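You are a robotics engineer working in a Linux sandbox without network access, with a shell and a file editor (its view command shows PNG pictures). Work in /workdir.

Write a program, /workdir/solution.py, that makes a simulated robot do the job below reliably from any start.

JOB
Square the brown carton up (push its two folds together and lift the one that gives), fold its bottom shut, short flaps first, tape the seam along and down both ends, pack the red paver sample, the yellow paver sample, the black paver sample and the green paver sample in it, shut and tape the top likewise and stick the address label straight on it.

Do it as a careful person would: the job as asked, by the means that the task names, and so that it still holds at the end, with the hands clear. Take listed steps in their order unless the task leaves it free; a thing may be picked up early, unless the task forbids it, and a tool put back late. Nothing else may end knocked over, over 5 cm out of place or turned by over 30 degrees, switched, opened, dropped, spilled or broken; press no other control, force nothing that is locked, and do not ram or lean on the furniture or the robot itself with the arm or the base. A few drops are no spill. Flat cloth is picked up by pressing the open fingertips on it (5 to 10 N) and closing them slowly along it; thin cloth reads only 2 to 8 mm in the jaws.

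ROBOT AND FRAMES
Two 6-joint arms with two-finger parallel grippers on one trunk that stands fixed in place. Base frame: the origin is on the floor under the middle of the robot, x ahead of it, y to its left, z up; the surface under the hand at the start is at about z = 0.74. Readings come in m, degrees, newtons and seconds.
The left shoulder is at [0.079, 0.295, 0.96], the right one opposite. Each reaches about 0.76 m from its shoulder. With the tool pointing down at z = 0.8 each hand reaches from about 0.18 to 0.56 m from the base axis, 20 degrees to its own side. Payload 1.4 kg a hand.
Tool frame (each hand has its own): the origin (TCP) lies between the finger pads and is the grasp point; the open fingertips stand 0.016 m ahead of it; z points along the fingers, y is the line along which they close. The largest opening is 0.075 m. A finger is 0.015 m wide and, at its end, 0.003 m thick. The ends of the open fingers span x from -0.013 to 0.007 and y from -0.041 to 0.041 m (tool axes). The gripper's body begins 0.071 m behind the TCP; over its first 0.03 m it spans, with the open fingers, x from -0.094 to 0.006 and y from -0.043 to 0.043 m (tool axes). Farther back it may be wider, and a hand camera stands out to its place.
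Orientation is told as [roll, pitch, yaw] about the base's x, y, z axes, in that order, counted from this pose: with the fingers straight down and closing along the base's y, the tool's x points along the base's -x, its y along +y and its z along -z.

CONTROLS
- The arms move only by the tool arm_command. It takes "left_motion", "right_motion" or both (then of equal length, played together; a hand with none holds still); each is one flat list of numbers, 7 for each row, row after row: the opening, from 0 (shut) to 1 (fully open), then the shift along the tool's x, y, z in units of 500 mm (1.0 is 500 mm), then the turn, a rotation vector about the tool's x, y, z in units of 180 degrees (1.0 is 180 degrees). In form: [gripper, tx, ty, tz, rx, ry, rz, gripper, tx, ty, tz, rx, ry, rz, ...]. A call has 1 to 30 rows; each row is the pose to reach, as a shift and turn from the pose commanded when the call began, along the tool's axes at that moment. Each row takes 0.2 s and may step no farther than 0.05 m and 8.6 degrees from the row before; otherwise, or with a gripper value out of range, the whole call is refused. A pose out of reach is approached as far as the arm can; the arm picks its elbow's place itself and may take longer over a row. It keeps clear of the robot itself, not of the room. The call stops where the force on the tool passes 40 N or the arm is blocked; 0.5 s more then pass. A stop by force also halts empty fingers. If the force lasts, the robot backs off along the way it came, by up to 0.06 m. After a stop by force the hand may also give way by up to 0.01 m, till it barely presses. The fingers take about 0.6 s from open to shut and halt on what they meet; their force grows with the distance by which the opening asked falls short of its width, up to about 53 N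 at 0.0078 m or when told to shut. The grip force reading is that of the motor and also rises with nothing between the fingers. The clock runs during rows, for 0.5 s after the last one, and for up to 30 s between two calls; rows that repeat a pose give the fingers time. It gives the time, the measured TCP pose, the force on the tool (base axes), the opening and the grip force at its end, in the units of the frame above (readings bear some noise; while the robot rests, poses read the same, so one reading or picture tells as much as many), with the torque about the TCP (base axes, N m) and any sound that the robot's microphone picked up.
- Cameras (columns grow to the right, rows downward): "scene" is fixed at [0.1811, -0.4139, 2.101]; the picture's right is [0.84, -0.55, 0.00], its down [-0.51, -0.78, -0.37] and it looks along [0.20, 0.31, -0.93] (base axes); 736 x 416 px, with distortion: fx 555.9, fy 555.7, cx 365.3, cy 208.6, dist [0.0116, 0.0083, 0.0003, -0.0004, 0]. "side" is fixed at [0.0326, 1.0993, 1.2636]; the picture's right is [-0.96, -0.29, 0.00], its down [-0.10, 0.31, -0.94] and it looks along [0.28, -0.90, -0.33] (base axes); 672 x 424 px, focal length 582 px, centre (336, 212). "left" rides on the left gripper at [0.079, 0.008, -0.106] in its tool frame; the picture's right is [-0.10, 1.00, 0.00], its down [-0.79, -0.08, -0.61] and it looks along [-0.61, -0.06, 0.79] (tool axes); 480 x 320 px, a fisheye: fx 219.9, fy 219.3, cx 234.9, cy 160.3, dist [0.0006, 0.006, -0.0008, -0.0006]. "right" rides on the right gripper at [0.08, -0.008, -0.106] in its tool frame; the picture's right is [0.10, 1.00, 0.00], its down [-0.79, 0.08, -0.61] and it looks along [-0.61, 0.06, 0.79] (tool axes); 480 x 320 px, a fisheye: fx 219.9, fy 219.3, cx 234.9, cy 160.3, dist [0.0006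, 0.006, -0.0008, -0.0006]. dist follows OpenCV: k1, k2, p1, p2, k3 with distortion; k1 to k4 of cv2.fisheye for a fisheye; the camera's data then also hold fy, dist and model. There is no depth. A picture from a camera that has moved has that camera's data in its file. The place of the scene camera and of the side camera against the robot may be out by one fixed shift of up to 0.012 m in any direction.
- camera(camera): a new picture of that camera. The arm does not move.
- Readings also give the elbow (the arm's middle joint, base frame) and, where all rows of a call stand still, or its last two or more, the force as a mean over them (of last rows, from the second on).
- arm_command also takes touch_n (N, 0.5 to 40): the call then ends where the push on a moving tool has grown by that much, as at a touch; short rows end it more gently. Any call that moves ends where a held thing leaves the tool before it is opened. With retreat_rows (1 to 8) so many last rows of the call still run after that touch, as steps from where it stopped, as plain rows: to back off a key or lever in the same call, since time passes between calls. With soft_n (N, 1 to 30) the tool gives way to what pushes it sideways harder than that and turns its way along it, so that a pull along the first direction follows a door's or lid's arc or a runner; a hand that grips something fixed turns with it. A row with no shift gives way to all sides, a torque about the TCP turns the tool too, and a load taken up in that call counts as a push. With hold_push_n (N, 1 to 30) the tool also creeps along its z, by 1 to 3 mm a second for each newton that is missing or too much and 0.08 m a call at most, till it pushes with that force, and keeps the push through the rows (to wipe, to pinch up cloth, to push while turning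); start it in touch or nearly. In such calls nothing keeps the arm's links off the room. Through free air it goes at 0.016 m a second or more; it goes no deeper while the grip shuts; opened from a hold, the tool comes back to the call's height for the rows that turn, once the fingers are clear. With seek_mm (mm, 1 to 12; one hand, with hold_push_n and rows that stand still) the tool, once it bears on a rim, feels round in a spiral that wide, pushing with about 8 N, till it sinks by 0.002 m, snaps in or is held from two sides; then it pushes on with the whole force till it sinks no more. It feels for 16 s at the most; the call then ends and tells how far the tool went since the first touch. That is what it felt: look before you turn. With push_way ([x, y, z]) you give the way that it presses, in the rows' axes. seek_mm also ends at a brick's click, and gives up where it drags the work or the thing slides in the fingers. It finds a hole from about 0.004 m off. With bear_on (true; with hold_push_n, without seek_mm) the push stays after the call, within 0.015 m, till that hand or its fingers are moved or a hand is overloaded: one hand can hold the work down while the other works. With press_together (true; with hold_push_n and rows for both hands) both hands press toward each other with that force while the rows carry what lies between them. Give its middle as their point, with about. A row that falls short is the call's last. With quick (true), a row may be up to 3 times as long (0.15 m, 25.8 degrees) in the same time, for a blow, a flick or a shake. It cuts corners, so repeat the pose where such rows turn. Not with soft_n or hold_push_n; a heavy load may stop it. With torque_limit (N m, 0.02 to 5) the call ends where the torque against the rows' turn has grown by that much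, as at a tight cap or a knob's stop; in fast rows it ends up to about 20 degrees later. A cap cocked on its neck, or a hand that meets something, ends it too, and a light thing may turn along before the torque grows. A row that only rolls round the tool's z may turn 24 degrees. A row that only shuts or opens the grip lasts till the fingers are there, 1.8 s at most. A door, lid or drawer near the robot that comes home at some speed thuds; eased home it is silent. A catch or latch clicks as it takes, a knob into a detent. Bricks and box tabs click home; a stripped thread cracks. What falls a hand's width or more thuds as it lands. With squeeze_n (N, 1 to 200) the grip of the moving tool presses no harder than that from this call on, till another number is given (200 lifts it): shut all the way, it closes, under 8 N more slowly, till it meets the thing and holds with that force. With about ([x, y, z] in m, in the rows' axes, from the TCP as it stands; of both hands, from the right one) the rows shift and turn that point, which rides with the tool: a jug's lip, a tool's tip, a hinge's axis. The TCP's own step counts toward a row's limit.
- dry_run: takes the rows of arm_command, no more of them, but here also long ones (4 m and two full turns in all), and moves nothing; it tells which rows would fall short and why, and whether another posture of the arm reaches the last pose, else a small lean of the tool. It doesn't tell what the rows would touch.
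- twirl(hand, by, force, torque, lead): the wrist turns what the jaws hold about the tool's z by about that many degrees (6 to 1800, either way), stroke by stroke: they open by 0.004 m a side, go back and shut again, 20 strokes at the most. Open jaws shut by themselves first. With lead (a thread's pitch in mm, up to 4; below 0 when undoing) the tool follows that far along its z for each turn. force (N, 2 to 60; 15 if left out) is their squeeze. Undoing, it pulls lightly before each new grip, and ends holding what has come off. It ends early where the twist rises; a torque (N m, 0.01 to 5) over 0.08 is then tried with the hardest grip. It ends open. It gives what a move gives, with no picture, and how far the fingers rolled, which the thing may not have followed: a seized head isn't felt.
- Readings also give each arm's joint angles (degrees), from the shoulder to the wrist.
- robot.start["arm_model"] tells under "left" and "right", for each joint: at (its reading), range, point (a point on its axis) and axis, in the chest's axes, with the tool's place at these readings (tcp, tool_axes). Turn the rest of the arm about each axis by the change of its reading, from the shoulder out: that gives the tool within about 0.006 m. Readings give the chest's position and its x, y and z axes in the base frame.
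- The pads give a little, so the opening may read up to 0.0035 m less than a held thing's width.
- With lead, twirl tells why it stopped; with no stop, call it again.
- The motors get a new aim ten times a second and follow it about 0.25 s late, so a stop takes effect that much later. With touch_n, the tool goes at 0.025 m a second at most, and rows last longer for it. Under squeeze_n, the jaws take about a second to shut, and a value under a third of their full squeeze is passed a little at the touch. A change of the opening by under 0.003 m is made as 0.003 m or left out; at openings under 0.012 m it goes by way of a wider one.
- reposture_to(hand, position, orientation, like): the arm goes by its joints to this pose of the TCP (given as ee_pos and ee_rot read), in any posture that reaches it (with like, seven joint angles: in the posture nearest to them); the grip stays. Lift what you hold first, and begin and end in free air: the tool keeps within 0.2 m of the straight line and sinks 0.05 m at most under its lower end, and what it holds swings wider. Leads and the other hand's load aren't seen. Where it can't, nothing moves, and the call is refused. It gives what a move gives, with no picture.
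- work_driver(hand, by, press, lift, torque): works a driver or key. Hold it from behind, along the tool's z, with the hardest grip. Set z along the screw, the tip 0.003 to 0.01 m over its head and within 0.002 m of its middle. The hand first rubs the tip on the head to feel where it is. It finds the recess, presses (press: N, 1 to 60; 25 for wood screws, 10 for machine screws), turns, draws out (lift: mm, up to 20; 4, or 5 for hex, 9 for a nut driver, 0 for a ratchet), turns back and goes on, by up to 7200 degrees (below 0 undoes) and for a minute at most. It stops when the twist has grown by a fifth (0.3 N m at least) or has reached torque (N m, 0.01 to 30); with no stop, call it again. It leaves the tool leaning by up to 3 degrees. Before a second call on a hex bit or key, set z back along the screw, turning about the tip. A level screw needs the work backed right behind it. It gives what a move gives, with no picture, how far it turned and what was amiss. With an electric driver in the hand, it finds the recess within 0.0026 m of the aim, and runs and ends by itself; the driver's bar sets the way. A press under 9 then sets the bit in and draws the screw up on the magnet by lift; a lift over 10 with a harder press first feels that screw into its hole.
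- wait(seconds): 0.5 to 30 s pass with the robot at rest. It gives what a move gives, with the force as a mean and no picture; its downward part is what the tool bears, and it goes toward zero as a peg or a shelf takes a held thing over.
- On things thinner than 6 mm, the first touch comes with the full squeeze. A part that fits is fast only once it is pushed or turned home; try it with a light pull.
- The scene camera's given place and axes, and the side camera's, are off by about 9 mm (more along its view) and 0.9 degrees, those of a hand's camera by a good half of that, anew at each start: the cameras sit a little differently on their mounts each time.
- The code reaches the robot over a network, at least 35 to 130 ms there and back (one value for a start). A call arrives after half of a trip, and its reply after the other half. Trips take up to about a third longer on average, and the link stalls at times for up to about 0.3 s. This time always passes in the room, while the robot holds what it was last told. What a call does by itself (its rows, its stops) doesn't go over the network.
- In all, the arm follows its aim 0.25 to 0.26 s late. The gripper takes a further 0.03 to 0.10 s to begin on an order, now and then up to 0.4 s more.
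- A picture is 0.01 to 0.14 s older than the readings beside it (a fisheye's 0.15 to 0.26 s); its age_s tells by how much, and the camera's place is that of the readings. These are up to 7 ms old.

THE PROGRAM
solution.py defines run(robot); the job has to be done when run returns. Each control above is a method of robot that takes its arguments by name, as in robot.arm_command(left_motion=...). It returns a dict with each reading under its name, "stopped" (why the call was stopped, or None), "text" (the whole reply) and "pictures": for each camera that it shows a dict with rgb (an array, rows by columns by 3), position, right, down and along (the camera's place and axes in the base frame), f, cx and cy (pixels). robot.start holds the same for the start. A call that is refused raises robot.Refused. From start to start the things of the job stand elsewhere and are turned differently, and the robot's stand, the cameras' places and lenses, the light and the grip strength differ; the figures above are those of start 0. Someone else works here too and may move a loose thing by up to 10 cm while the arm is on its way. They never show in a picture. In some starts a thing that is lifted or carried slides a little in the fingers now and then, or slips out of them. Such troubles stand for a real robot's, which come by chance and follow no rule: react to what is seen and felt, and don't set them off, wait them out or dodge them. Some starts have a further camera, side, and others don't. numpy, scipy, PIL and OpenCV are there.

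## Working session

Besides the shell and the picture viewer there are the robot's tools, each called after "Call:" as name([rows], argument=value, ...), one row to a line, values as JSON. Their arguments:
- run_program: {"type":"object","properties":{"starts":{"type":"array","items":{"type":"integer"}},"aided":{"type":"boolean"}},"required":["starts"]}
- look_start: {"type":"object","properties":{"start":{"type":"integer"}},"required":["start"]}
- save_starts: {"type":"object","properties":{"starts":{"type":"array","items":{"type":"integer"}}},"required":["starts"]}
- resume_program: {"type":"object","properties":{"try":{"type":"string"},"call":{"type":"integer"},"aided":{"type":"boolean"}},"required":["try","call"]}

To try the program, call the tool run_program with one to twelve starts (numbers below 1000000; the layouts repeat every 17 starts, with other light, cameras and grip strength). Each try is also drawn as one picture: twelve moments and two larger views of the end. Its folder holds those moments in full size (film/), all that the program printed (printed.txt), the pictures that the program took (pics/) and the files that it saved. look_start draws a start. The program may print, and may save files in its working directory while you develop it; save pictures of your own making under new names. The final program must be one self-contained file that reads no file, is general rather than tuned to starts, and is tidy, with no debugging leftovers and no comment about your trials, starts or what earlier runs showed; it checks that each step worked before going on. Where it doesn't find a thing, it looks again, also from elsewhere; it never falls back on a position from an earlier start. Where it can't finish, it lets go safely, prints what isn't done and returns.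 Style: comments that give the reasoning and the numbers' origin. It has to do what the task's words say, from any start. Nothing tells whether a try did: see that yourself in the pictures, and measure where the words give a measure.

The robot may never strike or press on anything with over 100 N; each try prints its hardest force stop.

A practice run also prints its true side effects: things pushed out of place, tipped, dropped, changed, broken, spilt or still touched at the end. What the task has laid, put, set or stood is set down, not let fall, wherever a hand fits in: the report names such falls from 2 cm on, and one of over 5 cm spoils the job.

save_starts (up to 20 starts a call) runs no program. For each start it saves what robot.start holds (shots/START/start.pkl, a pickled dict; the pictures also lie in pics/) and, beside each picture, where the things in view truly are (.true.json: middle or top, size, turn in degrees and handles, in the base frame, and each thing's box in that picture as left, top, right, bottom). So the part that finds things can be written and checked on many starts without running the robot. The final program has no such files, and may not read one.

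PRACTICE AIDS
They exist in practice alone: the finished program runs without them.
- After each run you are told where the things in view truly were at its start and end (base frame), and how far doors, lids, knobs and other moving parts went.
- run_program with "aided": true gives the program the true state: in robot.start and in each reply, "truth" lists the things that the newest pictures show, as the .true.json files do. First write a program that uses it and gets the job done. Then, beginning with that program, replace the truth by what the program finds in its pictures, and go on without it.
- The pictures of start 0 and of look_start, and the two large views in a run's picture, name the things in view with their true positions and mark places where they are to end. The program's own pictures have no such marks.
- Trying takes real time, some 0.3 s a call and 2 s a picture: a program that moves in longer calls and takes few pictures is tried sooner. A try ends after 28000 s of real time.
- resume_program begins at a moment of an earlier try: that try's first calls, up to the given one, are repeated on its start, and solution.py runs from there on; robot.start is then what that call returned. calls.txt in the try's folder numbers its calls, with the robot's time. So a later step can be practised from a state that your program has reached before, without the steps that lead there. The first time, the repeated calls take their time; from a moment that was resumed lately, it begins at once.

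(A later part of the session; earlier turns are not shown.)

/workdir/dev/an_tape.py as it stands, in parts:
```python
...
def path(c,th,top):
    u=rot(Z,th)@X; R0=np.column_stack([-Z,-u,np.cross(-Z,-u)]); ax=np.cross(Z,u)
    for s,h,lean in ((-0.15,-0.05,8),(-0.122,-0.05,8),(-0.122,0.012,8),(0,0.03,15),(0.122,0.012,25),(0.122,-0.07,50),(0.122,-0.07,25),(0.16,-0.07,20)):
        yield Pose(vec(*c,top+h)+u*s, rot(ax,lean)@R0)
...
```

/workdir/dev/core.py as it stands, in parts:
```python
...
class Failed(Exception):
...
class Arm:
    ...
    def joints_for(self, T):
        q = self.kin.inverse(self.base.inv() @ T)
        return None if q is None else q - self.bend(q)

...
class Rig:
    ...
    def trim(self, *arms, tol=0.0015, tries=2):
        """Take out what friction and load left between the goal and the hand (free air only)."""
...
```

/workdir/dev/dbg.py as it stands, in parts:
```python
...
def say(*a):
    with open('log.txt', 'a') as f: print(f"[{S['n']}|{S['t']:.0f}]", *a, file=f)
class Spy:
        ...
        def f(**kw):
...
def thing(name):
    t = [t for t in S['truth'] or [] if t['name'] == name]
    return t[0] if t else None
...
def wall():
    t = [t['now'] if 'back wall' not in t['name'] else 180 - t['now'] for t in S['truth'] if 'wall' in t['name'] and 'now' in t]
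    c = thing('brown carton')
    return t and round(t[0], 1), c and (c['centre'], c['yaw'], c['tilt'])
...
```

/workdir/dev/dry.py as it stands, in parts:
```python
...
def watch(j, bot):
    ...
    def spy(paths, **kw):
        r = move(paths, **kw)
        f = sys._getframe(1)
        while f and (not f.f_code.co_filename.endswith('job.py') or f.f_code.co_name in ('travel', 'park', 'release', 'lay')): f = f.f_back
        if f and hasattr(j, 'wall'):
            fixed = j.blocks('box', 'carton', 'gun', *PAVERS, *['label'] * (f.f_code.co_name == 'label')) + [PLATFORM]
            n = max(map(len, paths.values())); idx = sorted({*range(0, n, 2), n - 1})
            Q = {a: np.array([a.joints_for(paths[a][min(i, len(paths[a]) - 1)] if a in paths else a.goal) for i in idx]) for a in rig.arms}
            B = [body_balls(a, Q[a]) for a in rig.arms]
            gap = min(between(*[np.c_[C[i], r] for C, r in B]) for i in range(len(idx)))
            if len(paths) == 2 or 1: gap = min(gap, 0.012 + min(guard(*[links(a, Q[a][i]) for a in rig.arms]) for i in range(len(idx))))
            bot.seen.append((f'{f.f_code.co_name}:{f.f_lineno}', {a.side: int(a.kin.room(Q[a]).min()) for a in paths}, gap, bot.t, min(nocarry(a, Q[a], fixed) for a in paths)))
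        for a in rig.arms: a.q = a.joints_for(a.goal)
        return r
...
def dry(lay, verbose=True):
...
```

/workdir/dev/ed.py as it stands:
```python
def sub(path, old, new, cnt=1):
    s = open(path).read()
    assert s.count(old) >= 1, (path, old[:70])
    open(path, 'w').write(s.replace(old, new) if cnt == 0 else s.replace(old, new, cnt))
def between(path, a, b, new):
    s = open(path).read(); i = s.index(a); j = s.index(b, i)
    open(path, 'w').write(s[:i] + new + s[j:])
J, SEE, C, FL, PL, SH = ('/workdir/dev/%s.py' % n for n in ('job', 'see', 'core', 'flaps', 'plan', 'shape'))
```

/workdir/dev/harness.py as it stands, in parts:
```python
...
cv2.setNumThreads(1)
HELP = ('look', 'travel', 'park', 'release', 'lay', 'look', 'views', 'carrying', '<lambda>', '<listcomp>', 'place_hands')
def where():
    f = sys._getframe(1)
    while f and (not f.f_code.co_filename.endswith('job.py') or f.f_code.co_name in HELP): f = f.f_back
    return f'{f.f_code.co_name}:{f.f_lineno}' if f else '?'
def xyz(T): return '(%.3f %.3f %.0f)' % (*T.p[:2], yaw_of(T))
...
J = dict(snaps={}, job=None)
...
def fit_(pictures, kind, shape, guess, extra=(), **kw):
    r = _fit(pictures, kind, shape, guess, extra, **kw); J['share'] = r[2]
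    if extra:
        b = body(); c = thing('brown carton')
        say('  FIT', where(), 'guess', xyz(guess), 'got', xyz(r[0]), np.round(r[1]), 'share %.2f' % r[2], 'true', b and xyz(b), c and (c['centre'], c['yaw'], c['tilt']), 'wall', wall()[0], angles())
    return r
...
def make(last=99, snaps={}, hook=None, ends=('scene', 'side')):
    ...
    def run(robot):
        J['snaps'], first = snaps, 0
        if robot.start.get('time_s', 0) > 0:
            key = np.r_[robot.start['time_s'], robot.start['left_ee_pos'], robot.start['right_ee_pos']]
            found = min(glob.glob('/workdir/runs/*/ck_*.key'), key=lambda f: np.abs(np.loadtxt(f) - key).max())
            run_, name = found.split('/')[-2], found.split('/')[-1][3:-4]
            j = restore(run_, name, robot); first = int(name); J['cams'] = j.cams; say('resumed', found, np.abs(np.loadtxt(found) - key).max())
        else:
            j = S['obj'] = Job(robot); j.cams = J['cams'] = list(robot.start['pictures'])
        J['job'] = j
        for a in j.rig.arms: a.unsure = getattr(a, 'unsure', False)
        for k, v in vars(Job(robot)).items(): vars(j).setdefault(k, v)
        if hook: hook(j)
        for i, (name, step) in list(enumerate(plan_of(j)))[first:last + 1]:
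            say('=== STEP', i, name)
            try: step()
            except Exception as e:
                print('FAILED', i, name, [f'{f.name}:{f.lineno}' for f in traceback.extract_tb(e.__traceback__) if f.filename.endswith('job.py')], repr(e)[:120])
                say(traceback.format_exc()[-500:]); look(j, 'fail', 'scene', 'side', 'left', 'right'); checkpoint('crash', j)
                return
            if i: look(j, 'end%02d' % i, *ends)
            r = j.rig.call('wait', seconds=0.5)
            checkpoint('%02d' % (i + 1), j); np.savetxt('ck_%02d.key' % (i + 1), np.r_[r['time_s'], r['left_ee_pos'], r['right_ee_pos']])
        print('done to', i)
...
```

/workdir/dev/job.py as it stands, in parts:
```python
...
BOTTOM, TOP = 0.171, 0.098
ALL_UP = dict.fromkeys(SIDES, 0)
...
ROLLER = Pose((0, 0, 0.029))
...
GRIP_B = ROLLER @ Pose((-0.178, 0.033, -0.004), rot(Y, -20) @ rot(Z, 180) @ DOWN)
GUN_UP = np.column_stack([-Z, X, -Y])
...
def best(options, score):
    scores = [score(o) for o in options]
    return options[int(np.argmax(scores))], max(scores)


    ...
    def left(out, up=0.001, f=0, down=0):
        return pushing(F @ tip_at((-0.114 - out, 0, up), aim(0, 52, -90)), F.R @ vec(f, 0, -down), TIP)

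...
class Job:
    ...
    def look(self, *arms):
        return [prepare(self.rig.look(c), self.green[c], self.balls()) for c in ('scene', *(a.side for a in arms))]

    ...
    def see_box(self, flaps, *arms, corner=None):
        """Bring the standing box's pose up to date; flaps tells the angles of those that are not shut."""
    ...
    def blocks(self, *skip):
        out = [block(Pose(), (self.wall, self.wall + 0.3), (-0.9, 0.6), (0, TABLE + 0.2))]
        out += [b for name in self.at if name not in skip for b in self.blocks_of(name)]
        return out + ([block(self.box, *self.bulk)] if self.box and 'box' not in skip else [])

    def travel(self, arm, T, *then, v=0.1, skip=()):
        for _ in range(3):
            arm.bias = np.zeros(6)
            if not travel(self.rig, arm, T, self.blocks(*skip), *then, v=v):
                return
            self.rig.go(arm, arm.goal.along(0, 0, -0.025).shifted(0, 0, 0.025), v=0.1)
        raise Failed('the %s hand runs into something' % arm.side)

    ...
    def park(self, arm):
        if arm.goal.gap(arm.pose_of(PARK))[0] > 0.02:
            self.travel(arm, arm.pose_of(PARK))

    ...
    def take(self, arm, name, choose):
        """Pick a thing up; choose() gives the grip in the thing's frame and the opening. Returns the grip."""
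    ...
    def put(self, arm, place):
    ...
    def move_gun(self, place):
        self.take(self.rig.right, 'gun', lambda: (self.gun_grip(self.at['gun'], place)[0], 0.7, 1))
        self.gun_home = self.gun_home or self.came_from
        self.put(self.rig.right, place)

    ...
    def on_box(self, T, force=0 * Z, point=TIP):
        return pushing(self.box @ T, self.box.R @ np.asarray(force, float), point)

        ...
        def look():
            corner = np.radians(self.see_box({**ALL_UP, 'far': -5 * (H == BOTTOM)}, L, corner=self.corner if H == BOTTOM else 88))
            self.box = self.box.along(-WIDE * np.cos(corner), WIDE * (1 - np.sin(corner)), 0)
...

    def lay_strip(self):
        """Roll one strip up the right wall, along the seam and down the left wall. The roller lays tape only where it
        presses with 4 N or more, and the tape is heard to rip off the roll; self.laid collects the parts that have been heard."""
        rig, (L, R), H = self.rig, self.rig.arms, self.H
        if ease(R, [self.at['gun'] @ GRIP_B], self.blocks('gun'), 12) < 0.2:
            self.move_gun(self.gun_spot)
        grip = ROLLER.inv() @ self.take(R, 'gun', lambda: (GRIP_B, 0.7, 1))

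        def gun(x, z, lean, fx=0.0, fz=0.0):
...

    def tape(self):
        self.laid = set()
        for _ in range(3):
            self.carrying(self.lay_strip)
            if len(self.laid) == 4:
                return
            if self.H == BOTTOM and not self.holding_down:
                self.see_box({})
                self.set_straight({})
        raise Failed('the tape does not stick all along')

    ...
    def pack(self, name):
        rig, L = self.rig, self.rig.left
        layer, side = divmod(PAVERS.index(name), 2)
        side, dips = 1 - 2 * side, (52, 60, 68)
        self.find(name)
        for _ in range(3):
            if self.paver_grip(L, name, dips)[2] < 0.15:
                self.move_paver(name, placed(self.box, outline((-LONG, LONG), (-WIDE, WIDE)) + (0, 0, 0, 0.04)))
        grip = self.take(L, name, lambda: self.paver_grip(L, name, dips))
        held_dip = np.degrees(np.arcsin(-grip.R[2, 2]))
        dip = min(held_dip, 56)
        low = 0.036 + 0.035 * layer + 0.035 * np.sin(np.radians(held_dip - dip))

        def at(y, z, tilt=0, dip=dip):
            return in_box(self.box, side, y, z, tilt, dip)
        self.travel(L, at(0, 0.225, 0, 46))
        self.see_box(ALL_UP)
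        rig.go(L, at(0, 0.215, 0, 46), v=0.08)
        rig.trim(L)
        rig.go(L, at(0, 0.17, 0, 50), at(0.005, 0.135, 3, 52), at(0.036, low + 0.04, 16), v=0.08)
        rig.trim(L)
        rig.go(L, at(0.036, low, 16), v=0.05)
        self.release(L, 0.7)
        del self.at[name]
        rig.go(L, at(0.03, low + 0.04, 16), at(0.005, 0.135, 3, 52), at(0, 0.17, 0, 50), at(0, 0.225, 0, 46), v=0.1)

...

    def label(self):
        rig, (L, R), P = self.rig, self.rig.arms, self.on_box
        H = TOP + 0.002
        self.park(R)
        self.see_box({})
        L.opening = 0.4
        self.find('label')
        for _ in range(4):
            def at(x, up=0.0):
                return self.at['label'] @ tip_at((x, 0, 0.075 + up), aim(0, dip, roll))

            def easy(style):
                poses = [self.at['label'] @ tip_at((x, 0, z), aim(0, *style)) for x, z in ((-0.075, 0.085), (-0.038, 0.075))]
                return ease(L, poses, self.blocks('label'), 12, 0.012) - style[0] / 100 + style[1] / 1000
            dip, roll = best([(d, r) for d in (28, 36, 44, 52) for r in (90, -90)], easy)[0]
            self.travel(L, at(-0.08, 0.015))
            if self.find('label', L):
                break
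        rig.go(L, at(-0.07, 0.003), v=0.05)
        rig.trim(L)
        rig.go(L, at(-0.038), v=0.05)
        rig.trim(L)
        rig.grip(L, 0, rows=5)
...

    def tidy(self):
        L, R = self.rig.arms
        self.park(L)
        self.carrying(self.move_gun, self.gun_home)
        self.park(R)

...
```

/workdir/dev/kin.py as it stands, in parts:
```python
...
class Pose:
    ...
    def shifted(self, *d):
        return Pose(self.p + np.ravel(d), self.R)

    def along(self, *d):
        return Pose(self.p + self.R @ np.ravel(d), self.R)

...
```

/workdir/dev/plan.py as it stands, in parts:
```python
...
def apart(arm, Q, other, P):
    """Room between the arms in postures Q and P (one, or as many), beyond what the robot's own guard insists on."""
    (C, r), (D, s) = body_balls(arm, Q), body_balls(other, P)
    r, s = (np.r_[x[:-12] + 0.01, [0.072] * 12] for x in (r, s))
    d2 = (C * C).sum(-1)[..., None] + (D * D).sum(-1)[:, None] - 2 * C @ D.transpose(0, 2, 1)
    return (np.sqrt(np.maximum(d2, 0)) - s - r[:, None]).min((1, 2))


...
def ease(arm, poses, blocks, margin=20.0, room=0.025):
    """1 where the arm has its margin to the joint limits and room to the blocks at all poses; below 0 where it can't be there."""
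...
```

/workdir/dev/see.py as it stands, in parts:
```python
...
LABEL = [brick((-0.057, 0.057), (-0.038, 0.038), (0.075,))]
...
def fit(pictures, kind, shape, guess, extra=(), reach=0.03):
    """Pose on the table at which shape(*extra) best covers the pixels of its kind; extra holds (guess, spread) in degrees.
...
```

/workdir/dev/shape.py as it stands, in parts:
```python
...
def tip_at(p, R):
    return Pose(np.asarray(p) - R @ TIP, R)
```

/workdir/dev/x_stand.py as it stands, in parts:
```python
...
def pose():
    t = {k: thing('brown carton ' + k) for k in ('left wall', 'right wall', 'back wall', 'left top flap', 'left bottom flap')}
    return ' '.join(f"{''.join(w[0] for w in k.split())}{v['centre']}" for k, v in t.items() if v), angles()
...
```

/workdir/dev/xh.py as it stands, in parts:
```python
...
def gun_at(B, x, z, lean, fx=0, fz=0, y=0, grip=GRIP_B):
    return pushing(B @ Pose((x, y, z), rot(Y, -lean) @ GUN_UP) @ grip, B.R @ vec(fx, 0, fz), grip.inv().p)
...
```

```bash
cd /workdir/dev; cp job.py job_v5.py; cat > e1.py <<'EOF'
from ed import *
between(J, "    def lay_strip(self):", "    def tape(self):", '''    def gun_at(self, x, z, lean, fx=0.0, fz=0.0):
        """The right hand's pose for the gun's roller on the seam's line, z above the rim, with the handle leaning to the left."""
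        grip = ROLLER.inv() @ GRIP_B
        return self.on_box(Pose((x, 0, self.H + z), rot(Y, -lean) @ GUN_UP) @ grip, (fx, 0, fz), grip.inv().p)

    def roll(self, part, *poses):
        """The roller lays tape only where it presses with 4 N or more. A part counts as laid if the tape is heard
        to rip off the roll, and the box has not given way."""
        rig, R = self.rig, self.rig.right
        rig.heard = ''
        if not rig.go(R, *poses, v=0.04) and R.miss < 0.015 and 'rip' in rig.heard:
            self.laid.add(part)

    def roll_right_half(self):
        rig, R, gun = self.rig, self.rig.right, self.gun_at
        self.travel(R, gun(0.165, -0.034, 3))
        self.see_box({}, R)
        rig.go(R, gun(0.145, -0.034, 3), v=0.05)
        rig.trim(R)
        self.roll('right wall', gun(0.127, -0.034, 3), gun(0.124, -0.034, 3, -5.5), gun(0.124, -0.006, 3, -5.5, 1))
        rig.go(R, gun(0.127, 0.002, 4, -1, 1), gun(0.128, 0.028, 8), v=0.05)      # well clear of the rim, at which the roller could jam
        rig.trim(R, tol=0.005)
        self.roll('right half', gun(0.102, 0.026, 15), gun(0.102, 0.013, 15), gun(0.102, 0.013, 15, 0, -7), gun(0.02, 0.013, 15, -0.5, -7))

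    def roll_left_half(self):
        rig, (L, R), gun = self.rig, self.rig.arms, self.gun_at

        def steady(azimuth):
            return tip_at((-0.082, 0.062, self.H + 0.005), aim(azimuth, 20, -85))

        def room(azimuth):
            T = self.box @ steady(azimuth)
            reach = ease(L, [T, T.shifted(0, 0, 0.03)], [], 12)
            return reach if reach < 0.3 else min(reach, 1 + apart(L, L.joints_for(T), R, R.joints_for(gun(-0.135, -0.04, 44)))[0] / 0.03)
        # The box would slide from the roller at the left wall, so the left hand presses on it, if it has room beside the right one.
        azimuth, easy = best((-55, -45, -35), room)
        steadied, L.opening, T = easy > 0.3, 0, steady(azimuth)
        if steadied:
            self.travel(L, self.on_box(T.shifted(0, 0, 0.03)), self.on_box(T), self.on_box(T, -20 * Z), v=0.05)
        else:
            self.park(L)
        self.roll('left half', gun(0, 0.013, 20, -0.5, -6.5), gun(-0.1, 0.013, 36, -0.5, -6.5))
        if not rig.go(R, gun(-0.106, 0.016, 37, 0, -1), gun(-0.134, 0.016, 40), v=0.04) and (steadied or self.H == TOP):
            self.roll('left wall', gun(-0.134, -0.016, 44), gun(-0.124, -0.016, 44, 2), gun(-0.122, -0.016, 44, 6), gun(-0.122, -0.04, 44, 6, -0.3))
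            rig.go(R, R.goal.shifted(-0.015 * self.box.R[:, 0]), v=0.05)
        if steadied:
            rig.go(L, self.on_box(T), self.on_box(T.along(0, 0, -0.015).shifted(0, 0, 0.035)), v=0.1)
            self.park(L)
        # Drawn 0.085 m away from where it last stuck, the tape snaps on the blade.
        rig.go(R, R.goal.shifted(-0.085 * self.box.R[:, 0] + 0.01 * Z), gun(-0.22, 0.06, 36), v=0.07)
        self.see_box({})

    def lay_strip(self):
        """Roll one strip up the right wall, along the seam and down the left wall."""
        rig, (L, R), gun = self.rig, self.rig.arms, self.gun_at
        if ease(R, [self.at['gun'] @ GRIP_B], self.blocks('gun'), 12) < 0.2:
            self.move_gun(self.gun_spot)
        self.take(R, 'gun', lambda: (GRIP_B, 0.7, 1))
        if self.holding_down:
            self.roll_right_half()
            if len(self.laid) < 2:
                rig.go(R, Pose(R.goal.p, R.goal.R), gun(0.12, 0.08, 10), v=0.1)
                return self.put(R, self.gun_spot)
            rig.go(L, Pose(L.goal.p, L.goal.R), L.goal.along(0, 0, -0.05), v=0.08)
            self.holding_down = None
        else:
            self.travel(R, gun(0.02, 0.06, 15))
            self.see_box({}, R)
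            rig.go(R, gun(0.02, 0.013, 15), gun(0.02, 0.013, 15, -0.5, -7), v=0.05)
        self.roll_left_half()
        self.put(R, self.gun_spot)

''')
sub(J, '''        self.travel(L, at(0, 0.225, 0, 46))
        self.see_box(ALL_UP)
''', '''        self.see_box(ALL_UP)
        in_full_view = self.box
        self.travel(L, at(0, 0.225, 0, 46))
        if self.see_box(ALL_UP) < 0.02:     # half hidden under the arm, the box is seen only well enough to tell that it has been moved
            self.box = in_full_view
''')
sub(J, "    def label(self):", "    def stick_label(self):")
sub(J, '''    def tidy(self):''', '''    def label(self):
        L, R = self.rig.arms
        for _ in range(3):
            self.stick_label()
            self.park(L)
            self.park(R)
            self.see_box({})
            found = fit(self.look(), 'white', lambda: [LABEL[0] * (1, 1, 0) + TOP * Z], self.box.along(0, 0.03, 0))
            if found.share > 0.6:
                if found.pose.gap(self.box)[1] > 10:
                    raise Failed('the label sits askew')
                return
        raise Failed('the label does not come to lie on the carton')

    def tidy(self):''')
H = '/workdir/dev/harness.py'
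sub(H, "HELP = ('look', 'travel', 'park', 'release', 'lay',", "HELP = ('look', 'travel', 'park', 'release', 'roll',")
sub(H, "    if extra:\n", "    if kind == 'white' and where().startswith('label'): say('  LABEL', xyz(J['job'].box.inv() @ r[0]), 'share %.2f' % r[2], thing('address label'))\n    if extra:\n")
sub(H, "            if i: look(j, 'end%02d' % i, *ends)\n", '''            if name.startswith('tape') and J.get('legs'):
                L = j.rig.left; L.opening = 1
                try: j.travel(L, j.box @ tip_at((-0.17, 0, j.H + 0.04), aim(0, 55))); look(j, 'leg%02d' % i, 'left'); j.park(L)
                except Failed as e: say('no leg view', e)
            if i: look(j, 'end%02d' % i, *ends)
''')
sub('/workdir/dev/dry.py', "('travel', 'park', 'release', 'lay')", "('travel', 'park', 'release', 'roll')")
sub('/workdir/dev/dry.py', "['label'] * (f.f_code.co_name == 'label')", "['label'] * (f.f_code.co_name == 'stick_label')")
EOF
python e1.py; timeout 500 python dry.py 6 9; cat dbg.py | head -90; ls ../runs/081_start70 | head -80
```

```text
6 (0.42 -0.14 -55) (0.47 -0.15 -80) (0.54 -0.54 40) t 686 cpu 26 puts 4 nudges 0 slides 3 roll_left_half:866fix=9 roll_left_half:871fix=7 
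9 (0.41 -0.14 -55) (0.45 -0.09 -70) (0.42 -0.45 55) t 708 cpu 32 puts 5 nudges 0 slides 3 slide_carton:516l=9 slide_carton:520l=9 take:285fix=6 roll_left_half:866fix=6 roll_left_half:871fix=5 
"""Development helpers: logging, picture saving, checkpoints."""
import pickle, time, os, traceback
import cv2, numpy as np
np.set_printoptions(precision=3, suppress=True, linewidth=200)
S = dict(n=0, t=0.0, truth=None, t0=time.time(), npic=0, tag='')
def say(*a):
    with open('log.txt', 'a') as f: print(f"[{S['n']}|{S['t']:.0f}]", *a, file=f)
class Spy:
    def __init__(self, robot):
        self._r = robot; self.start = robot.start; self.Refused = robot.Refused; S['truth'] = robot.start.get('truth')
    def __getattr__(self, name):
        def f(**kw):
            r = getattr(self._r, name)(**kw); S['n'] += 1
            S['t'] = r.get('time_s', S['t']); S['truth'] = r.get('truth', S['truth']); S['last'] = r
            odd = [f'{k}: {v}' for k, v in r.items() if k not in ('text', 'truth', 'pictures', 'time_s', 'taken') and not any(w in k for w in ('mean force', 'stops so far', 'stopped in', '_ee_', '_ft_', '_grip_w', '_grasp_f', 'joint', 'elbow', 'chest')) and v]
            if odd: say('ODD', name, odd)
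            with open('trace.txt', 'a') as g: print(S['n'], name, {k: v for k, v in kw.items() if 'motion' not in k}, r['text'].replace('\n', '; '), file=g)
            for c, p in r.get('pictures', {}).items():
                n = f"p{S['n']:03d}_{S['tag']}_{c}"
                cv2.imwrite(n + '.png', p['rgb'][..., ::-1])
                pickle.dump(({k: v for k, v in p.items() if k != 'rgb'}, S['truth']), open(n + '.pk', 'wb'))
            return r
        return f
def snap(rig, tag, *cams):
    S['tag'] = tag
    out = [rig.look(c) for c in cams or ('scene', 'side')]
    S['tag'] = ''
    return out
def thing(name):
    t = [t for t in S['truth'] or [] if t['name'] == name]
    return t[0] if t else None
def angles():
    return ' '.join(f"{''.join(w[0] for w in t['name'].split()[2:])if 'back b' not in t['name'] else 'Kbf'}={t['now']:.0f}".replace('btf', 'Ktf') for t in sorted(S['truth'] or [], key=lambda t: t['name'][-8:]) if 'now' in t)
def carton():
    t = thing('brown carton'); i = thing('brown carton inside')
    return f"carton {t and (t['centre'], t['yaw'], t['tilt'])} in {i and (i.get('top', i.get('centre')), i['yaw'])} | {angles()}"
def state(a):
    return f"{a.side[0]} at{a.at} err{((a.at.p - a.goal.p) * 1000).round(1)} {a.at.gap(a.goal)[1]:.1f}d F{a.force.round(0)} w{a.width * 1000:.1f}"
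def checkpoint(name, obj):
    rig = obj if hasattr(obj, 'robot') else obj.rig
    r, rig.robot = rig.robot, None
    pickle.dump((S['n'], obj), open(f'ck_{name}.pkl', 'wb')); rig.robot = r
    say('checkpoint', name, 'call', S['n'], 'real', round(time.time() - S['t0']))
def restore(run, name, robot):
    S['n'], obj = pickle.load(open(f'/workdir/runs/{run}/ck_{name}.pkl', 'rb'))
    rig = obj if hasattr(obj, 'robot') else obj.rig
    rig.robot = robot; S['obj'] = obj
    return obj
def guarded(f):
    def run(robot):
        try: f(Spy(robot))
        except Exception:
            say(traceback.format_exc()[-900:]); print(traceback.format_exc()[-200:])
            if 'obj' in S: checkpoint('crash', S['obj'])
        say('end real', round(time.time() - S['t0']))
    return run
def cam_pose(arm, eye, target, free=lambda T: True):
    """A reachable hand pose whose camera sits at eye and sees target in the upper middle of its picture."""
    from kin import Pose, unit, rot, X, Z
    best = None
    z = unit(np.asarray(target) - eye)
    x0 = unit(np.cross(z, Z + 0.01 * X))
    for a in range(0, 360, 10):
        x = rot(z, a) @ x0
        for tilt in (10, 20):
            C = Pose(eye, np.column_stack([x, np.cross(z, x), z])).turned(x, -tilt)
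            T = C @ arm.mount.inv()
            if arm.margin(T) > 2 and free(T):
                s = min(arm.margin(T), 10) - abs(arm.joints_for(T)[5]) * 0.02
                if best is None or s > best[0]: best = s, T

def torques(a):
    """Joint deflection (deg) and joint torque from the reported wrench."""
    q = a.kin.inverse(a.cmd)
    return (a.q - q), a.kin.jacobian(a.q).T @ np.r_[a.force, a.torque]

def wall():
    t = [t['now'] if 'back wall' not in t['name'] else 180 - t['now'] for t in S['truth'] if 'wall' in t['name'] and 'now' in t]
    c = thing('brown carton')
    return t and round(t[0], 1), c and (c['centre'], c['yaw'], c['tilt'])
def truth_blocks(T=None):
    from kin import Pose, rot, Z
    return [(t['name'], Pose(t['centre'], rot(Z, t['yaw'])), np.array(t['size']) / 2) for t in T or S['truth'] if 'size' in t and 'centre' in t and 'carton' not in t['name']]
def clear(arm, T, blocks):
    from shape import arm_balls, from_block
    b = arm_balls(arm.kin, T, arm.opening * 0.075)
    return min((round(float(from_block(b, P, h).min()), 3), n) for n, P, h in blocks), int(arm.margin(T))
calls.txt
ck_06.key
ck_06.pkl
ck_07.key
ck_07.pkl
ck_08.key
ck_08.pkl
ck_09.key
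ck_09.pkl
ck_10.key
ck_10.pkl
ck_11.key
ck_11.pkl
ck_12.key
ck_12.pkl
ck_13.key
ck_13.pkl
ck_14.key
ck_14.pkl
ck_15.key
ck_15.pkl
ck_16.key
ck_16.pkl
ck_17.key
ck_17.pkl
film
film.png
log.txt
p170_bend_near_flap726_scene.pk
p170_bend_near_flap726_scene.png
p171__scene.pk
p171__scene.png
p172__left.pk
p172__left.png
p174_bend_near_flap728_scene.pk
p174_bend_near_flap728_scene.png
p176_bend_near_flap730_scene.pk
p176_bend_near_flap730_scene.png
p178_bend_near_flap731_scene.pk
p178_bend_near_flap731_scene.png
p179__scene.pk
p179__scene.png
p181_take_over_near_flap747_scene.pk
p181_take_over_near_flap747_scene.png
p183_take_over_near_flap749_scene.pk
p183_take_over_near_flap749_scene.png
p185_take_over_near_flap750_scene.pk
p185_take_over_near_flap750_scene.png
p187_take_over_near_flap751_scene.pk
p187_take_over_near_flap751_scene.png
p189_take_over_near_flap754_scene.pk
p189_take_over_near_flap754_scene.png
p191_take_over_near_flap755_scene.pk
p191_take_over_near_flap755_scene.png
p193_take_over_near_flap757_scene.pk
p193_take_over_near_flap757_scene.png
p195__scene.pk
p195__scene.png
p196__left.pk
p196__left.png
p205__scene.pk
p205__scene.png
p207_end05_scene.pk
p207_end05_scene.png
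p208_end05_side.pk
p208_end05_side.png
p212__scene.pk
p212__scene.png
p213__right.pk
p213__right.png
p223__scene.pk
p223__scene.png
p224__right.pk
p224__right.png
p249__scene.pk
p249__scene.png
p250__right.pk
p250__right.png
p251_end06_scene.pk
p251_end06_scene.png
```

```bash
cd /workdir/dev; sed -i 's/reach = ease(L, \[T, T.shifted(0, 0, 0.03)\], \[\], 12)/reach = ease(L, [T, T.shifted(0, 0, 0.03)], self.blocks("box"), 12, 0.012)/' job.py; sed -i 's/self.blocks("box"), 12, 0.012/self.blocks('"'box'"'), 12, 0.012/' job.py; grep -n "reach = ease(L" job.py; cat > /workdir/solution.py <<'EOF'
import sys; sys.path.insert(0, '/workdir/dev')
import harness
harness.J['legs'] = True
run = harness.make(last=99, snaps={}, ends=('scene',))
EOF
```

```text
854:            reach = ease(L, [T, T.shifted(0, 0, 0.03)], self.blocks('box'), 12, 0.012)
```

Call:
run_program(starts=[85,86,87,88,89,90,92,95,98,99,100,101], aided=true)

```text
start 85: the program ran to its end; ended at 573 s after 293 calls; force stops 2, the hardest at 40 N; side effects: none; picture: runs/082_start85/film.png
truly, at the start (base frame, m): paver sample middle [0.324, 0.241, 0.757], turned -135.0 degrees; brown carton inside top [0.481, -0.087, 0.818], turned -109.0 degrees; paver sample middle [0.338, -0.013, 0.757], turned 6.0 degrees; paver sample middle [0.487, 0.12, 0.757], turned -85.0 degrees; paver sample middle [0.443, 0.233, 0.757], turned 75.0 degrees; address label middle [0.58, 0.12, 0.815], turned -90.0 degrees; brown carton front bottom flap middle [0.439, -0.073, 0.742], turned to 0.0 degrees (shut 90.0, open 0.0); brown carton left bottom flap middle [0.454, -0.041, 0.748], turned to 0.0 degrees (shut 90.0, open 0.0); brown carton back bottom flap middle [0.392, -0.215, 0.751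], turned to 0.0 degrees (shut 90.0, open 0.0); brown carton right bottom flap middle [0.384, -0.25, 0.744], turned to -0.0 degrees (shut 90.0, open 0.0); brown carton left wall middle [0.532, -0.068, 0.748], turned to 2.0 degrees (shut 90.0, open 0.0); brown carton back wall middle [0.473, -0.243, 0.751], turned to 178.0 degrees (shut 90.0, open 0.0); brown carton right wall middle [0.462, -0.276, 0.744], turned to 2.0 degrees (shut 90.0, open 0.0); label feeder middle [0.606, 0.12, 0.777], turned -90.0 degrees; brown carton left top flap middle [0.611, -0.094, 0.748], turned to 0.0 degrees (shut 90.0, open 0.0); brown carton front top flap middle [0.603, -0.128, 0.742], turned to 0.0 degrees (shut 90.0, open 0.0)
truly, at the end (base frame, m): brown carton middle [0.456, -0.154, 0.742], turned -79.0 degrees; paver sample middle [0.324, 0.241, 0.757], turned -135.0 degrees; brown carton inside top [0.415, -0.162, 0.819], turned -79.0 degrees; paver sample middle [0.363, 0.138, 0.757], turned 125.0 degrees; paver sample middle [0.487, 0.12, 0.757], turned -85.0 degrees; paver sample middle [0.443, 0.233, 0.757], turned 75.0 degrees; address label middle [0.58, 0.12, 0.815], turned -90.0 degrees; brown carton left wall middle [0.45, -0.12, 0.748], turned to 2.0 degrees (shut 90.0, open 0.0); brown carton left bottom flap middle [0.369, -0.135, 0.748], turned to 0.3 degrees (shut 90.0, open 0.0); brown carton left top flap middle [0.531, -0.104, 0.748], turned to 0.3 degrees (shut 90.0, open 0.0); brown carton front bottom flap middle [0.371, -0.17, 0.742], turned to 0.0 degrees (shut 90.0, open 0.0); brown carton front top flap middle [0.541, -0.138, 0.742], turned to -0.0 degrees (shut 90.0, open 0.0); brown carton right wall middle [0.491, -0.336, 0.744], turned to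 2.0 degrees (shut 90.0, open 0.0); brown carton right bottom flap middle [0.41, -0.351, 0.744], turned to -0.1 degrees (shut 90.0, open 0.0); brown carton back wall middle [0.484, -0.302, 0.751], turned to 178.0 degrees (shut 90.0, open 0.0); brown carton right top flap middle [0.572, -0.321, 0.744], turned to -0.1 degrees (shut 90.0, open 0.0)
truly, parts that move: brown carton front bottom flap turns from 90 (shut) to 0 (open) degrees: 0 at the start, 0 to 0.2 on the way, 0 at the end; brown carton left bottom flap turns from 90 (shut) to 0 (open) degrees: 0 at the start, 0 to 0.4 on the way, 0.3 at the end; brown carton back bottom flap turns from 90 (shut) to 0 (open) degrees: 0 at the start, 0 to 0.6 on the way, 0.4 at the end; brown carton right bottom flap turns from 90 (shut) to 0 (open) degrees: -0 at the start, -0.2 to 0.1 on the way, -0.1 at the end; brown carton left wall turns from 90 (shut) to 0 (open) degrees: 2 at the start, 2 to 2.1 on the way, 2 at the end; brown carton back wall turns from 90 (shut) to 0 (open) degrees: 178 at the start, 177.9 to 178 on the way, 178 at the end; brown carton right wall turns from 90 (shut) to 0 (open) degrees: 2 at the start, 2 to 2.1 on the way, 2 at the end; brown carton left top flap turns from 90 (shut) to 0 (open) degrees: 0 at the start, 0 to 0.4 on the way, 0.3 at the end
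FAILED 2 square the carton up ['square_up:593'] Failed('the carton does not stay open')

start 86: the program ran to its end; ended at 1326 s after 703 calls; force stops 3, the hardest at 40 N; side effects: none; picture: runs/082_start86/film.png
truly, at the start (base frame, m): brown carton middle [0.46, -0.175, 0.742], turned -90.0 degrees; paver sample middle [0.415, 0.079, 0.757], turned 72.0 degrees; brown carton inside top [0.418, -0.175, 0.818], turned -90.0 degrees; paver sample middle [0.339, 0.185, 0.757], turned -156.0 degrees; paver sample middle [0.434, 0.185, 0.757], turned 142.0 degrees; paver sample middle [0.539, 0.182, 0.757], turned -102.0 degrees; address label middle [0.58, 0.07, 0.815], turned -90.0 degrees; brown carton left bottom flap middle [0.378, -0.14, 0.748], turned to 0.0 degrees (shut 90.0, open 0.0); brown carton front bottom flap middle [0.374, -0.175, 0.742], turned to 0.0 degrees (shut 90.0, open 0.0); brown carton left wall middle [0.46, -0.14, 0.748], turned to 2.0 degrees (shut 90.0, open 0.0); brown carton back bottom flap middle [0.374, -0.325, 0.751], turned to 0.0 degrees (shut 90.0, open 0.0); brown carton right bottom flap middle [0.378, -0.36, 0.744], turned to -0.0 degrees (shut 90.0, open 0.0); brown carton back wall middle [0.46, -0.325, 0.751], turned to 178.0 degrees (shut 90.0, open 0.0); brown carton left top flap middle [0.542, -0.14, 0.748], turned to 0.0 degrees (shut 90.0, open 0.0); brown carton front top flap middle [0.546, -0.175, 0.742], turned to 0.0 degrees (shut 90.0, open 0.0); brown carton right wall middle [0.46, -0.36, 0.744], turned to 2.0 degrees (shut 90.0, open 0.0)
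truly, at the end (base frame, m): brown carton middle [0.467, -0.079, 0.79], turned -55.0 degrees; paver sample middle [0.477, -0.153, 0.765], turned 36.0 degrees; brown carton inside top [0.403, -0.122, 0.748], turned -55.0 degrees; paver sample middle [0.408, -0.199, 0.765], turned -145.0 degrees; paver sample middle [0.474, -0.149, 0.8], turned 36.0 degrees; paver sample middle [0.407, -0.2, 0.8], turned -145.0 degrees; address label middle [0.433, -0.107, 0.842], turned -145.0 degrees; red tape gun middle [0.487, -0.579, 0.769], turned 11.0 degrees
truly, parts that move: brown carton left bottom flap turns from 90 (shut) to 0 (open) degrees: 0 at the start, 0 to 124.8 on the way, 89.7 at the end; brown carton front bottom flap turns from 90 (shut) to 0 (open) degrees: 0 at the start, -1 to 90.3 on the way, 90 at the end; brown carton left wall turns from 90 (shut) to 0 (open) degrees: 2 at the start, 2 to 135 on the way, 87.4 at the end; brown carton back bottom flap turns from 90 (shut) to 0 (open) degrees: 0 at the start, -21.8 to 90.3 on the way, 90 at the end; brown carton right bottom flap turns from 90 (shut) to 0 (open) degrees: -0 at the start, -0.2 to 115 on the way, 89.7 at the end; brown carton back wall turns from 90 (shut) to 0 (open) degrees: 178 at the start, 45 to 178 on the way, 92.6 at the end; brown carton left top flap turns from 90 (shut) to 0 (open) degrees: 0 at the start, -1 to 111.8 on the way, 89.6 at the end; brown carton front top flap turns from 90 (shut) to 0 (open) degrees: 0 at the start, -4.2 to 90.3 on the way, 87.2 at the end
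done to 16

start 87: the program ran to its end; ended at 878 s after 482 calls; force stops 1, the hardest at 40 N; side effects: sample carton right is still touched; sample carton right top is still touched; picture: runs/082_start87/film.png
truly, at the start (base frame, m): brown carton middle [0.395, -0.164, 0.742], turned -66.0 degrees; paver sample middle [0.368, 0.21, 0.757], turned 87.0 degrees; brown carton inside top [0.357, -0.181, 0.818], turned -66.0 degrees; paver sample middle [0.356, 0.071, 0.757], turned -89.0 degrees; paver sample middle [0.614, -0.033, 0.757], turned 124.0 degrees; paver sample middle [0.486, 0.204, 0.757], turned 22.0 degrees; address label middle [0.583, 0.218, 0.815], turned -95.0 degrees; brown carton left bottom flap middle [0.306, -0.165, 0.748], turned to 0.0 degrees (shut 90.0, open 0.0); brown carton left wall middle [0.381, -0.132, 0.748], turned to 2.0 degrees (shut 90.0, open 0.0); brown carton front bottom flap middle [0.317, -0.199, 0.742], turned to 0.0 degrees (shut 90.0, open 0.0); brown carton left top flap middle [0.456, -0.098, 0.748], turned to 0.0 degrees (shut 90.0, open 0.0); brown carton front top flap middle [0.474, -0.128, 0.742], turned to 0.0 degrees (shut 90.0, open 0.0); brown carton back bottom flap middle [0.378, -0.336, 0.751], turned to 0.0 degrees (shut 90.0, open 0.0); brown carton back wall middle [0.457, -0.3, 0.751], turned to 178.0 degrees (shut 90.0, open 0.0); brown carton back top flap middle [0.535, -0.265, 0.751], turned to 0.0 degrees (shut 90.0, open 0.0); brown carton right bottom flap middle [0.396, -0.366, 0.744], turned to -0.0 degrees (shut 90.0, open 0.0)
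truly, at the end (base frame, m): brown carton middle [0.461, -0.079, 0.79], turned -48.0 degrees; paver sample middle [0.483, -0.156, 0.765], turned 41.0 degrees; brown carton inside top [0.403, -0.13, 0.748], turned -48.0 degrees; paver sample middle [0.418, -0.206, 0.765], turned -139.0 degrees; paver sample middle [0.479, -0.151, 0.8], turned 41.0 degrees; paver sample middle [0.415, -0.204, 0.8], turned 43.0 degrees; address label middle [0.583, 0.218, 0.815], turned -95.0 degrees; brown carton right top flap middle [0.454, -0.189, 0.826], turned to 101.8 degrees (shut 90.0, open 0.0); brown carton right wall middle [0.48, -0.216, 0.79], turned to 87.8 degrees (shut 90.0, open 0.0); brown carton right bottom flap middle [0.453, -0.188, 0.745], turned to 89.7 degrees (shut 90.0, open 0.0); brown carton left top flap middle [0.353, -0.072, 0.854], turned to 58.3 degrees (shut 90.0, open 0.0); brown carton front top flap middle [0.461, -0.08, 0.876], turned to 0.3 degrees (shut 90.0, open 0.0); brown carton back top flap middle [0.35, -0.185, 0.876], turned to 1.3 degrees (shut 90.0, open 0.0); brown carton front bottom flap middle [0.432, -0.105, 0.742], turned to 90.0 degrees (shut 90.0, open 0.0); brown carton back wall middle [0.35, -0.186, 0.79], turned to 92.2 degrees (shut 90.0, open 0.0); brown carton back bottom flap middle [0.378, -0.16, 0.742], turned to 90.0 degrees (shut 90.0, open 0.0)
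truly, parts that move: brown carton left bottom flap turns from 90 (shut) to 0 (open) degrees: 0 at the start, -0.8 to 127.7 on the way, 89.7 at the end; brown carton left wall turns from 90 (shut) to 0 (open) degrees: 2 at the start, 2 to 135 on the way, 87.8 at the end; brown carton front bottom flap turns from 90 (shut) to 0 (open) degrees: 0 at the start, -0.7 to 90.3 on the way, 90 at the end; brown carton left top flap turns from 90 (shut) to 0 (open) degrees: 0 at the start, 0 to 113 on the way, 58.3 at the end; brown carton front top flap turns from 90 (shut) to 0 (open) degrees: 0 at the start, -3.1 to 4.4 on the way, 0.3 at the end; brown carton back bottom flap turns from 90 (shut) to 0 (open) degrees: 0 at the start, -21.8 to 90.3 on the way, 90 at the end; brown carton back wall turns from 90 (shut) to 0 (open) degrees: 178 at the start, 45 to 178 on the way, 92.2 at the end; brown carton back top flap turns from 90 (shut) to 0 (open) degrees: 0 at the start, -1.3 to 6.6 on the way, 1.3 at the end
FAILED 13 fold the top shut long ['fold_long_flaps:813', 'fold_near_flap:780'] Failed('the near flap does not go down')

start 88: the program ran to its end; ended at 716 s after 375 calls; force stops 3, the hardest at 40 N; side effects: none; picture: runs/082_start88/film.png
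truly, at the start (base frame, m): brown carton middle [0.377, -0.113, 0.742], turned -6.0 degrees; paver sample middle [0.397, 0.194, 0.757], turned -162.0 degrees; brown carton inside top [0.373, -0.155, 0.818], turned -6.0 degrees; paver sample middle [0.285, 0.099, 0.757], turned -66.0 degrees; paver sample middle [0.301, 0.272, 0.757], turned 157.0 degrees; paver sample middle [0.383, 0.074, 0.757], turned 174.0 degrees; address label middle [0.532, 0.138, 0.815], turned -114.0 degrees; brown carton left wall middle [0.342, -0.109, 0.748], turned to 2.0 degrees (shut 90.0, open 0.0); brown carton left top flap middle [0.351, -0.027, 0.748], turned to 0.0 degrees (shut 90.0, open 0.0); brown carton left bottom flap middle [0.334, -0.191, 0.748], turned to 0.0 degrees (shut 90.0, open 0.0); brown carton front top flap middle [0.386, -0.027, 0.742], turned to 0.0 degrees (shut 90.0, open 0.0); brown carton front bottom flap middle [0.369, -0.199, 0.742], turned to 0.0 degrees (shut 90.0, open 0.0); brown carton back wall middle [0.527, -0.128, 0.751], turned to 178.0 degrees (shut 90.0, open 0.0); label feeder middle [0.556, 0.127, 0.777], turned -114.0 degrees; brown carton back top flap middle [0.535, -0.042, 0.751], turned to 0.0 degrees (shut 90.0, open 0.0); brown carton back bottom flap middle [0.518, -0.214, 0.751], turned to 0.0 degrees (shut 90.0, open 0.0)
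truly, at the end (base frame, m): brown carton middle [0.467, -0.08, 0.79], turned -56.0 degrees; paver sample middle [0.473, -0.152, 0.765], turned -145.0 degrees; brown carton inside top [0.403, -0.122, 0.748], turned -56.0 degrees; paver sample middle [0.403, -0.199, 0.765], turned -147.0 degrees; paver sample middle [0.301, 0.272, 0.757], turned 157.0 degrees; paver sample middle [0.42, 0.301, 0.757], turned -123.0 degrees; address label middle [0.532, 0.138, 0.815], turned -114.0 degrees; brown carton left wall middle [0.343, -0.032, 0.79], turned to 87.4 degrees (shut 90.0, open 0.0); brown carton left top flap middle [0.343, -0.032, 0.872], turned to 0.8 degrees (shut 90.0, open 0.0); label feeder middle [0.556, 0.127, 0.777], turned -114.0 degrees; brown carton left bottom flap middle [0.365, -0.063, 0.746], turned to 89.9 degrees (shut 90.0, open 0.0); red tape gun middle [0.347, -0.604, 0.769], turned 24.0 degrees; brown carton front top flap middle [0.466, -0.08, 0.876], turned to 1.2 degrees (shut 90.0, open 0.0); brown carton front bottom flap middle [0.435, -0.101, 0.742], turned to 90.2 degrees (shut 90.0, open 0.0); brown carton back bottom flap middle [0.374, -0.149, 0.742], turned to 90.2 degrees (shut 90.0, open 0.0); brown carton back wall middle [0.343, -0.17, 0.79], turned to 92.6 degrees (shut 90.0, open 0.0)
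truly, parts that move: brown carton left wall turns from 90 (shut) to 0 (open) degrees: 2 at the start, 2 to 135 on the way, 87.4 at the end; brown carton left top flap turns from 90 (shut) to 0 (open) degrees: 0 at the start, 0 to 3.7 on the way, 0.8 at the end; brown carton left bottom flap turns from 90 (shut) to 0 (open) degrees: 0 at the start, -0.5 to 112.9 on the way, 89.9 at the end; brown carton front top flap turns from 90 (shut) to 0 (open) degrees: 0 at the start, -2.6 to 2 on the way, 1.2 at the end; brown carton front bottom flap turns from 90 (shut) to 0 (open) degrees: 0 at the start, -0.3 to 90.3 on the way, 90.2 at the end; brown carton back wall turns from 90 (shut) to 0 (open) degrees: 178 at the start, 45 to 178 on the way, 92.6 at the end; brown carton back top flap turns from 90 (shut) to 0 (open) degrees: 0 at the start, -1.4 to 0.9 on the way, -0.6 at the end; brown carton back bottom flap turns from 90 (shut) to 0 (open) degrees: 0 at the start, -22.8 to 90.3 on the way, 90.2 at the end
FAILED 10 pack the black paver ['<lambda>:1060', 'carrying:321', 'pack:964', 'move_paver:385', 'nudge:367'] Failed('no hand can reach the black paver')

start 89: the program ran to its end; ended at 1025 s after 534 calls; force stops 0; side effects: none; picture: runs/082_start89/film.png
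truly, at the start (base frame, m): brown carton middle [0.415, -0.075, 0.742], turned -67.0 degrees; paver sample middle [0.292, 0.127, 0.757], turned 121.0 degrees; brown carton inside top [0.377, -0.092, 0.818], turned -67.0 degrees; paver sample middle [0.317, 0.256, 0.757], turned -134.0 degrees; paver sample middle [0.411, 0.125, 0.757], turned -91.0 degrees; paver sample middle [0.436, 0.194, 0.757], turned -84.0 degrees; address label middle [0.579, 0.165, 0.815], turned -64.0 degrees; brown carton left bottom flap middle [0.326, -0.076, 0.748], turned to 0.0 degrees (shut 90.0, open 0.0); brown carton front bottom flap middle [0.336, -0.109, 0.742], turned to 0.0 degrees (shut 90.0, open 0.0); brown carton left wall middle [0.401, -0.043, 0.748], turned to 2.0 degrees (shut 90.0, open 0.0); brown carton left top flap middle [0.477, -0.01, 0.748], turned to 0.0 degrees (shut 90.0, open 0.0); brown carton back bottom flap middle [0.395, -0.247, 0.751], turned to 0.0 degrees (shut 90.0, open 0.0); brown carton front top flap middle [0.494, -0.041, 0.742], turned to 0.0 degrees (shut 90.0, open 0.0); brown carton back wall middle [0.475, -0.213, 0.751], turned to 178.0 degrees (shut 90.0, open 0.0); brown carton right bottom flap middle [0.413, -0.278, 0.744], turned to -0.0 degrees (shut 90.0, open 0.0); label feeder middle [0.602, 0.176, 0.777], turned -64.0 degrees
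truly, at the end (base frame, m): brown carton middle [0.47, -0.083, 0.79], turned -61.0 degrees; paver sample middle [0.469, -0.151, 0.765], turned 31.0 degrees; brown carton inside top [0.403, -0.119, 0.748], turned -61.0 degrees; paver sample middle [0.4, -0.2, 0.765], turned -152.0 degrees; paver sample middle [0.471, -0.152, 0.8], turned -150.0 degrees; paver sample middle [0.395, -0.192, 0.8], turned -152.0 degrees; address label middle [0.427, -0.105, 0.84], turned -152.0 degrees
truly, parts that move: brown carton left bottom flap turns from 90 (shut) to 0 (open) degrees: 0 at the start, -1 to 111.2 on the way, 89.7 at the end; brown carton front bottom flap turns from 90 (shut) to 0 (open) degrees: 0 at the start, -0.3 to 90.3 on the way, 90 at the end; brown carton left wall turns from 90 (shut) to 0 (open) degrees: 2 at the start, 2 to 135 on the way, 87.4 at the end; brown carton left top flap turns from 90 (shut) to 0 (open) degrees: 0 at the start, 0 to 101.6 on the way, 89.9 at the end; brown carton back bottom flap turns from 90 (shut) to 0 (open) degrees: 0 at the start, -21.5 to 90.3 on the way, 90 at the end; brown carton front top flap turns from 90 (shut) to 0 (open) degrees: 0 at the start, -2.7 to 90.3 on the way, 90.3 at the end; brown carton back wall turns from 90 (shut) to 0 (open) degrees: 178 at the start, 45 to 178 on the way, 92.6 at the end; brown carton right bottom flap turns from 90 (shut) to 0 (open) degrees: -0 at the start, -0 to 115.4 on the way, 89.7 at the end
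done to 16

start 90: the program ran to its end; ended at 442 s after 234 calls; force stops 0; side effects: none; picture: runs/082_start90/film.png
truly, at the start (base frame, m): brown carton middle [0.495, -0.102, 0.742], turned -78.0 degrees; paver sample middle [0.373, 0.096, 0.757], turned -90.0 degrees; brown carton inside top [0.454, -0.111, 0.818], turned -78.0 degrees; paver sample middle [0.248, 0.319, 0.757], turned 38.0 degrees; paver sample middle [0.344, 0.204, 0.757], turned 92.0 degrees; paver sample middle [0.242, 0.015, 0.757], turned -154.0 degrees; address label middle [0.475, 0.232, 0.815], turned -101.0 degrees; brown carton left bottom flap middle [0.407, -0.085, 0.748], turned to 0.0 degrees (shut 90.0, open 0.0); label feeder middle [0.501, 0.227, 0.777], turned -101.0 degrees; brown carton front bottom flap middle [0.411, -0.12, 0.742], turned to 0.1 degrees (shut 90.0, open 0.0); brown carton left wall middle [0.488, -0.068, 0.748], turned to 2.0 degrees (shut 90.0, open 0.0); brown carton back bottom flap middle [0.443, -0.267, 0.751], turned to 0.0 degrees (shut 90.0, open 0.0); brown carton left top flap middle [0.568, -0.05, 0.748], turned to 0.0 degrees (shut 90.0, open 0.0); brown carton right bottom flap middle [0.454, -0.3, 0.744], turned to -0.0 degrees (shut 90.0, open 0.0); brown carton front top flap middle [0.58, -0.084, 0.742], turned to 0.0 degrees (shut 90.0, open 0.0); brown carton back wall middle [0.527, -0.248, 0.751], turned to 178.0 degrees (shut 90.0, open 0.0)
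truly, at the end (base frame, m): brown carton middle [0.336, -0.184, 0.864], turned -58.0 degrees; paver sample middle [0.382, 0.133, 0.757], turned -92.0 degrees; brown carton inside top [0.401, -0.142, 0.906], turned -58.0 degrees; paver sample middle [0.248, 0.319, 0.757], turned 38.0 degrees; paver sample middle [0.344, 0.204, 0.757], turned 92.0 degrees; paver sample middle [0.361, 0.296, 0.757], turned -89.0 degrees; address label middle [0.475, 0.234, 0.815], turned -101.0 degrees
truly, parts that move: brown carton left bottom flap turns from 90 (shut) to 0 (open) degrees: 0 at the start, -0.7 to 127.2 on the way, 90 at the end; brown carton front bottom flap turns from 90 (shut) to 0 (open) degrees: 0.1 at the start, -0.9 to 90.4 on the way, 90.3 at the end; brown carton left wall turns from 90 (shut) to 0 (open) degrees: 2 at the start, 2 to 135 on the way, 88.2 at the end; brown carton back bottom flap turns from 90 (shut) to 0 (open) degrees: 0 at the start, -21 to 90.3 on the way, 90.3 at the end; brown carton left top flap turns from 90 (shut) to 0 (open) degrees: 0 at the start, 0 to 2 on the way, 0.9 at the end; brown carton right bottom flap turns from 90 (shut) to 0 (open) degrees: -0 at the start, -0 to 116.1 on the way, 90 at the end; brown carton front top flap turns from 90 (shut) to 0 (open) degrees: 0 at the start, -3.2 to 5.3 on the way, 1.7 at the end; brown carton back wall turns from 90 (shut) to 0 (open) degrees: 178 at the start, 45 to 178 on the way, 91.8 at the end
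FAILED 6 tape the bottom ['tape:897', 'carrying:321', 'lay_strip:878', 'move_gun:441', 'take:278', 'travel:194'] Failed('the right hand cannot reach its place')

start 92: the program ran to its end; ended at 1083 s after 584 calls; force stops 1, the hardest at 40 N; side effects: none; picture: runs/082_start92/film.png
truly, at the start (base frame, m): brown carton middle [0.341, -0.108, 0.742], turned -78.0 degrees; paver sample middle [0.312, 0.133, 0.757], turned -97.0 degrees; brown carton inside top [0.299, -0.116, 0.818], turned -78.0 degrees; paver sample middle [0.291, 0.273, 0.757], turned -113.0 degrees; paver sample middle [0.411, 0.092, 0.757], turned -107.0 degrees; paver sample middle [0.382, 0.259, 0.757], turned 12.0 degrees; address label middle [0.549, 0.183, 0.815], turned -55.0 degrees; brown carton left wall middle [0.333, -0.073, 0.748], turned to 2.0 degrees (shut 90.0, open 0.0); brown carton left bottom flap middle [0.253, -0.09, 0.748], turned to 0.0 degrees (shut 90.0, open 0.0); brown carton front bottom flap middle [0.256, -0.125, 0.742], turned to 0.0 degrees (shut 90.0, open 0.0); brown carton left top flap middle [0.414, -0.056, 0.748], turned to 0.0 degrees (shut 90.0, open 0.0); brown carton front top flap middle [0.425, -0.09, 0.742], turned to 0.0 degrees (shut 90.0, open 0.0); brown carton back wall middle [0.371, -0.254, 0.751], turned to 178.0 degrees (shut 90.0, open 0.0); brown carton back bottom flap middle [0.287, -0.272, 0.751], turned to 0.0 degrees (shut 90.0, open 0.0); brown carton back top flap middle [0.456, -0.237, 0.751], turned to 0.0 degrees (shut 90.0, open 0.0); brown carton right wall middle [0.379, -0.289, 0.744], turned to 2.0 degrees (shut 90.0, open 0.0)
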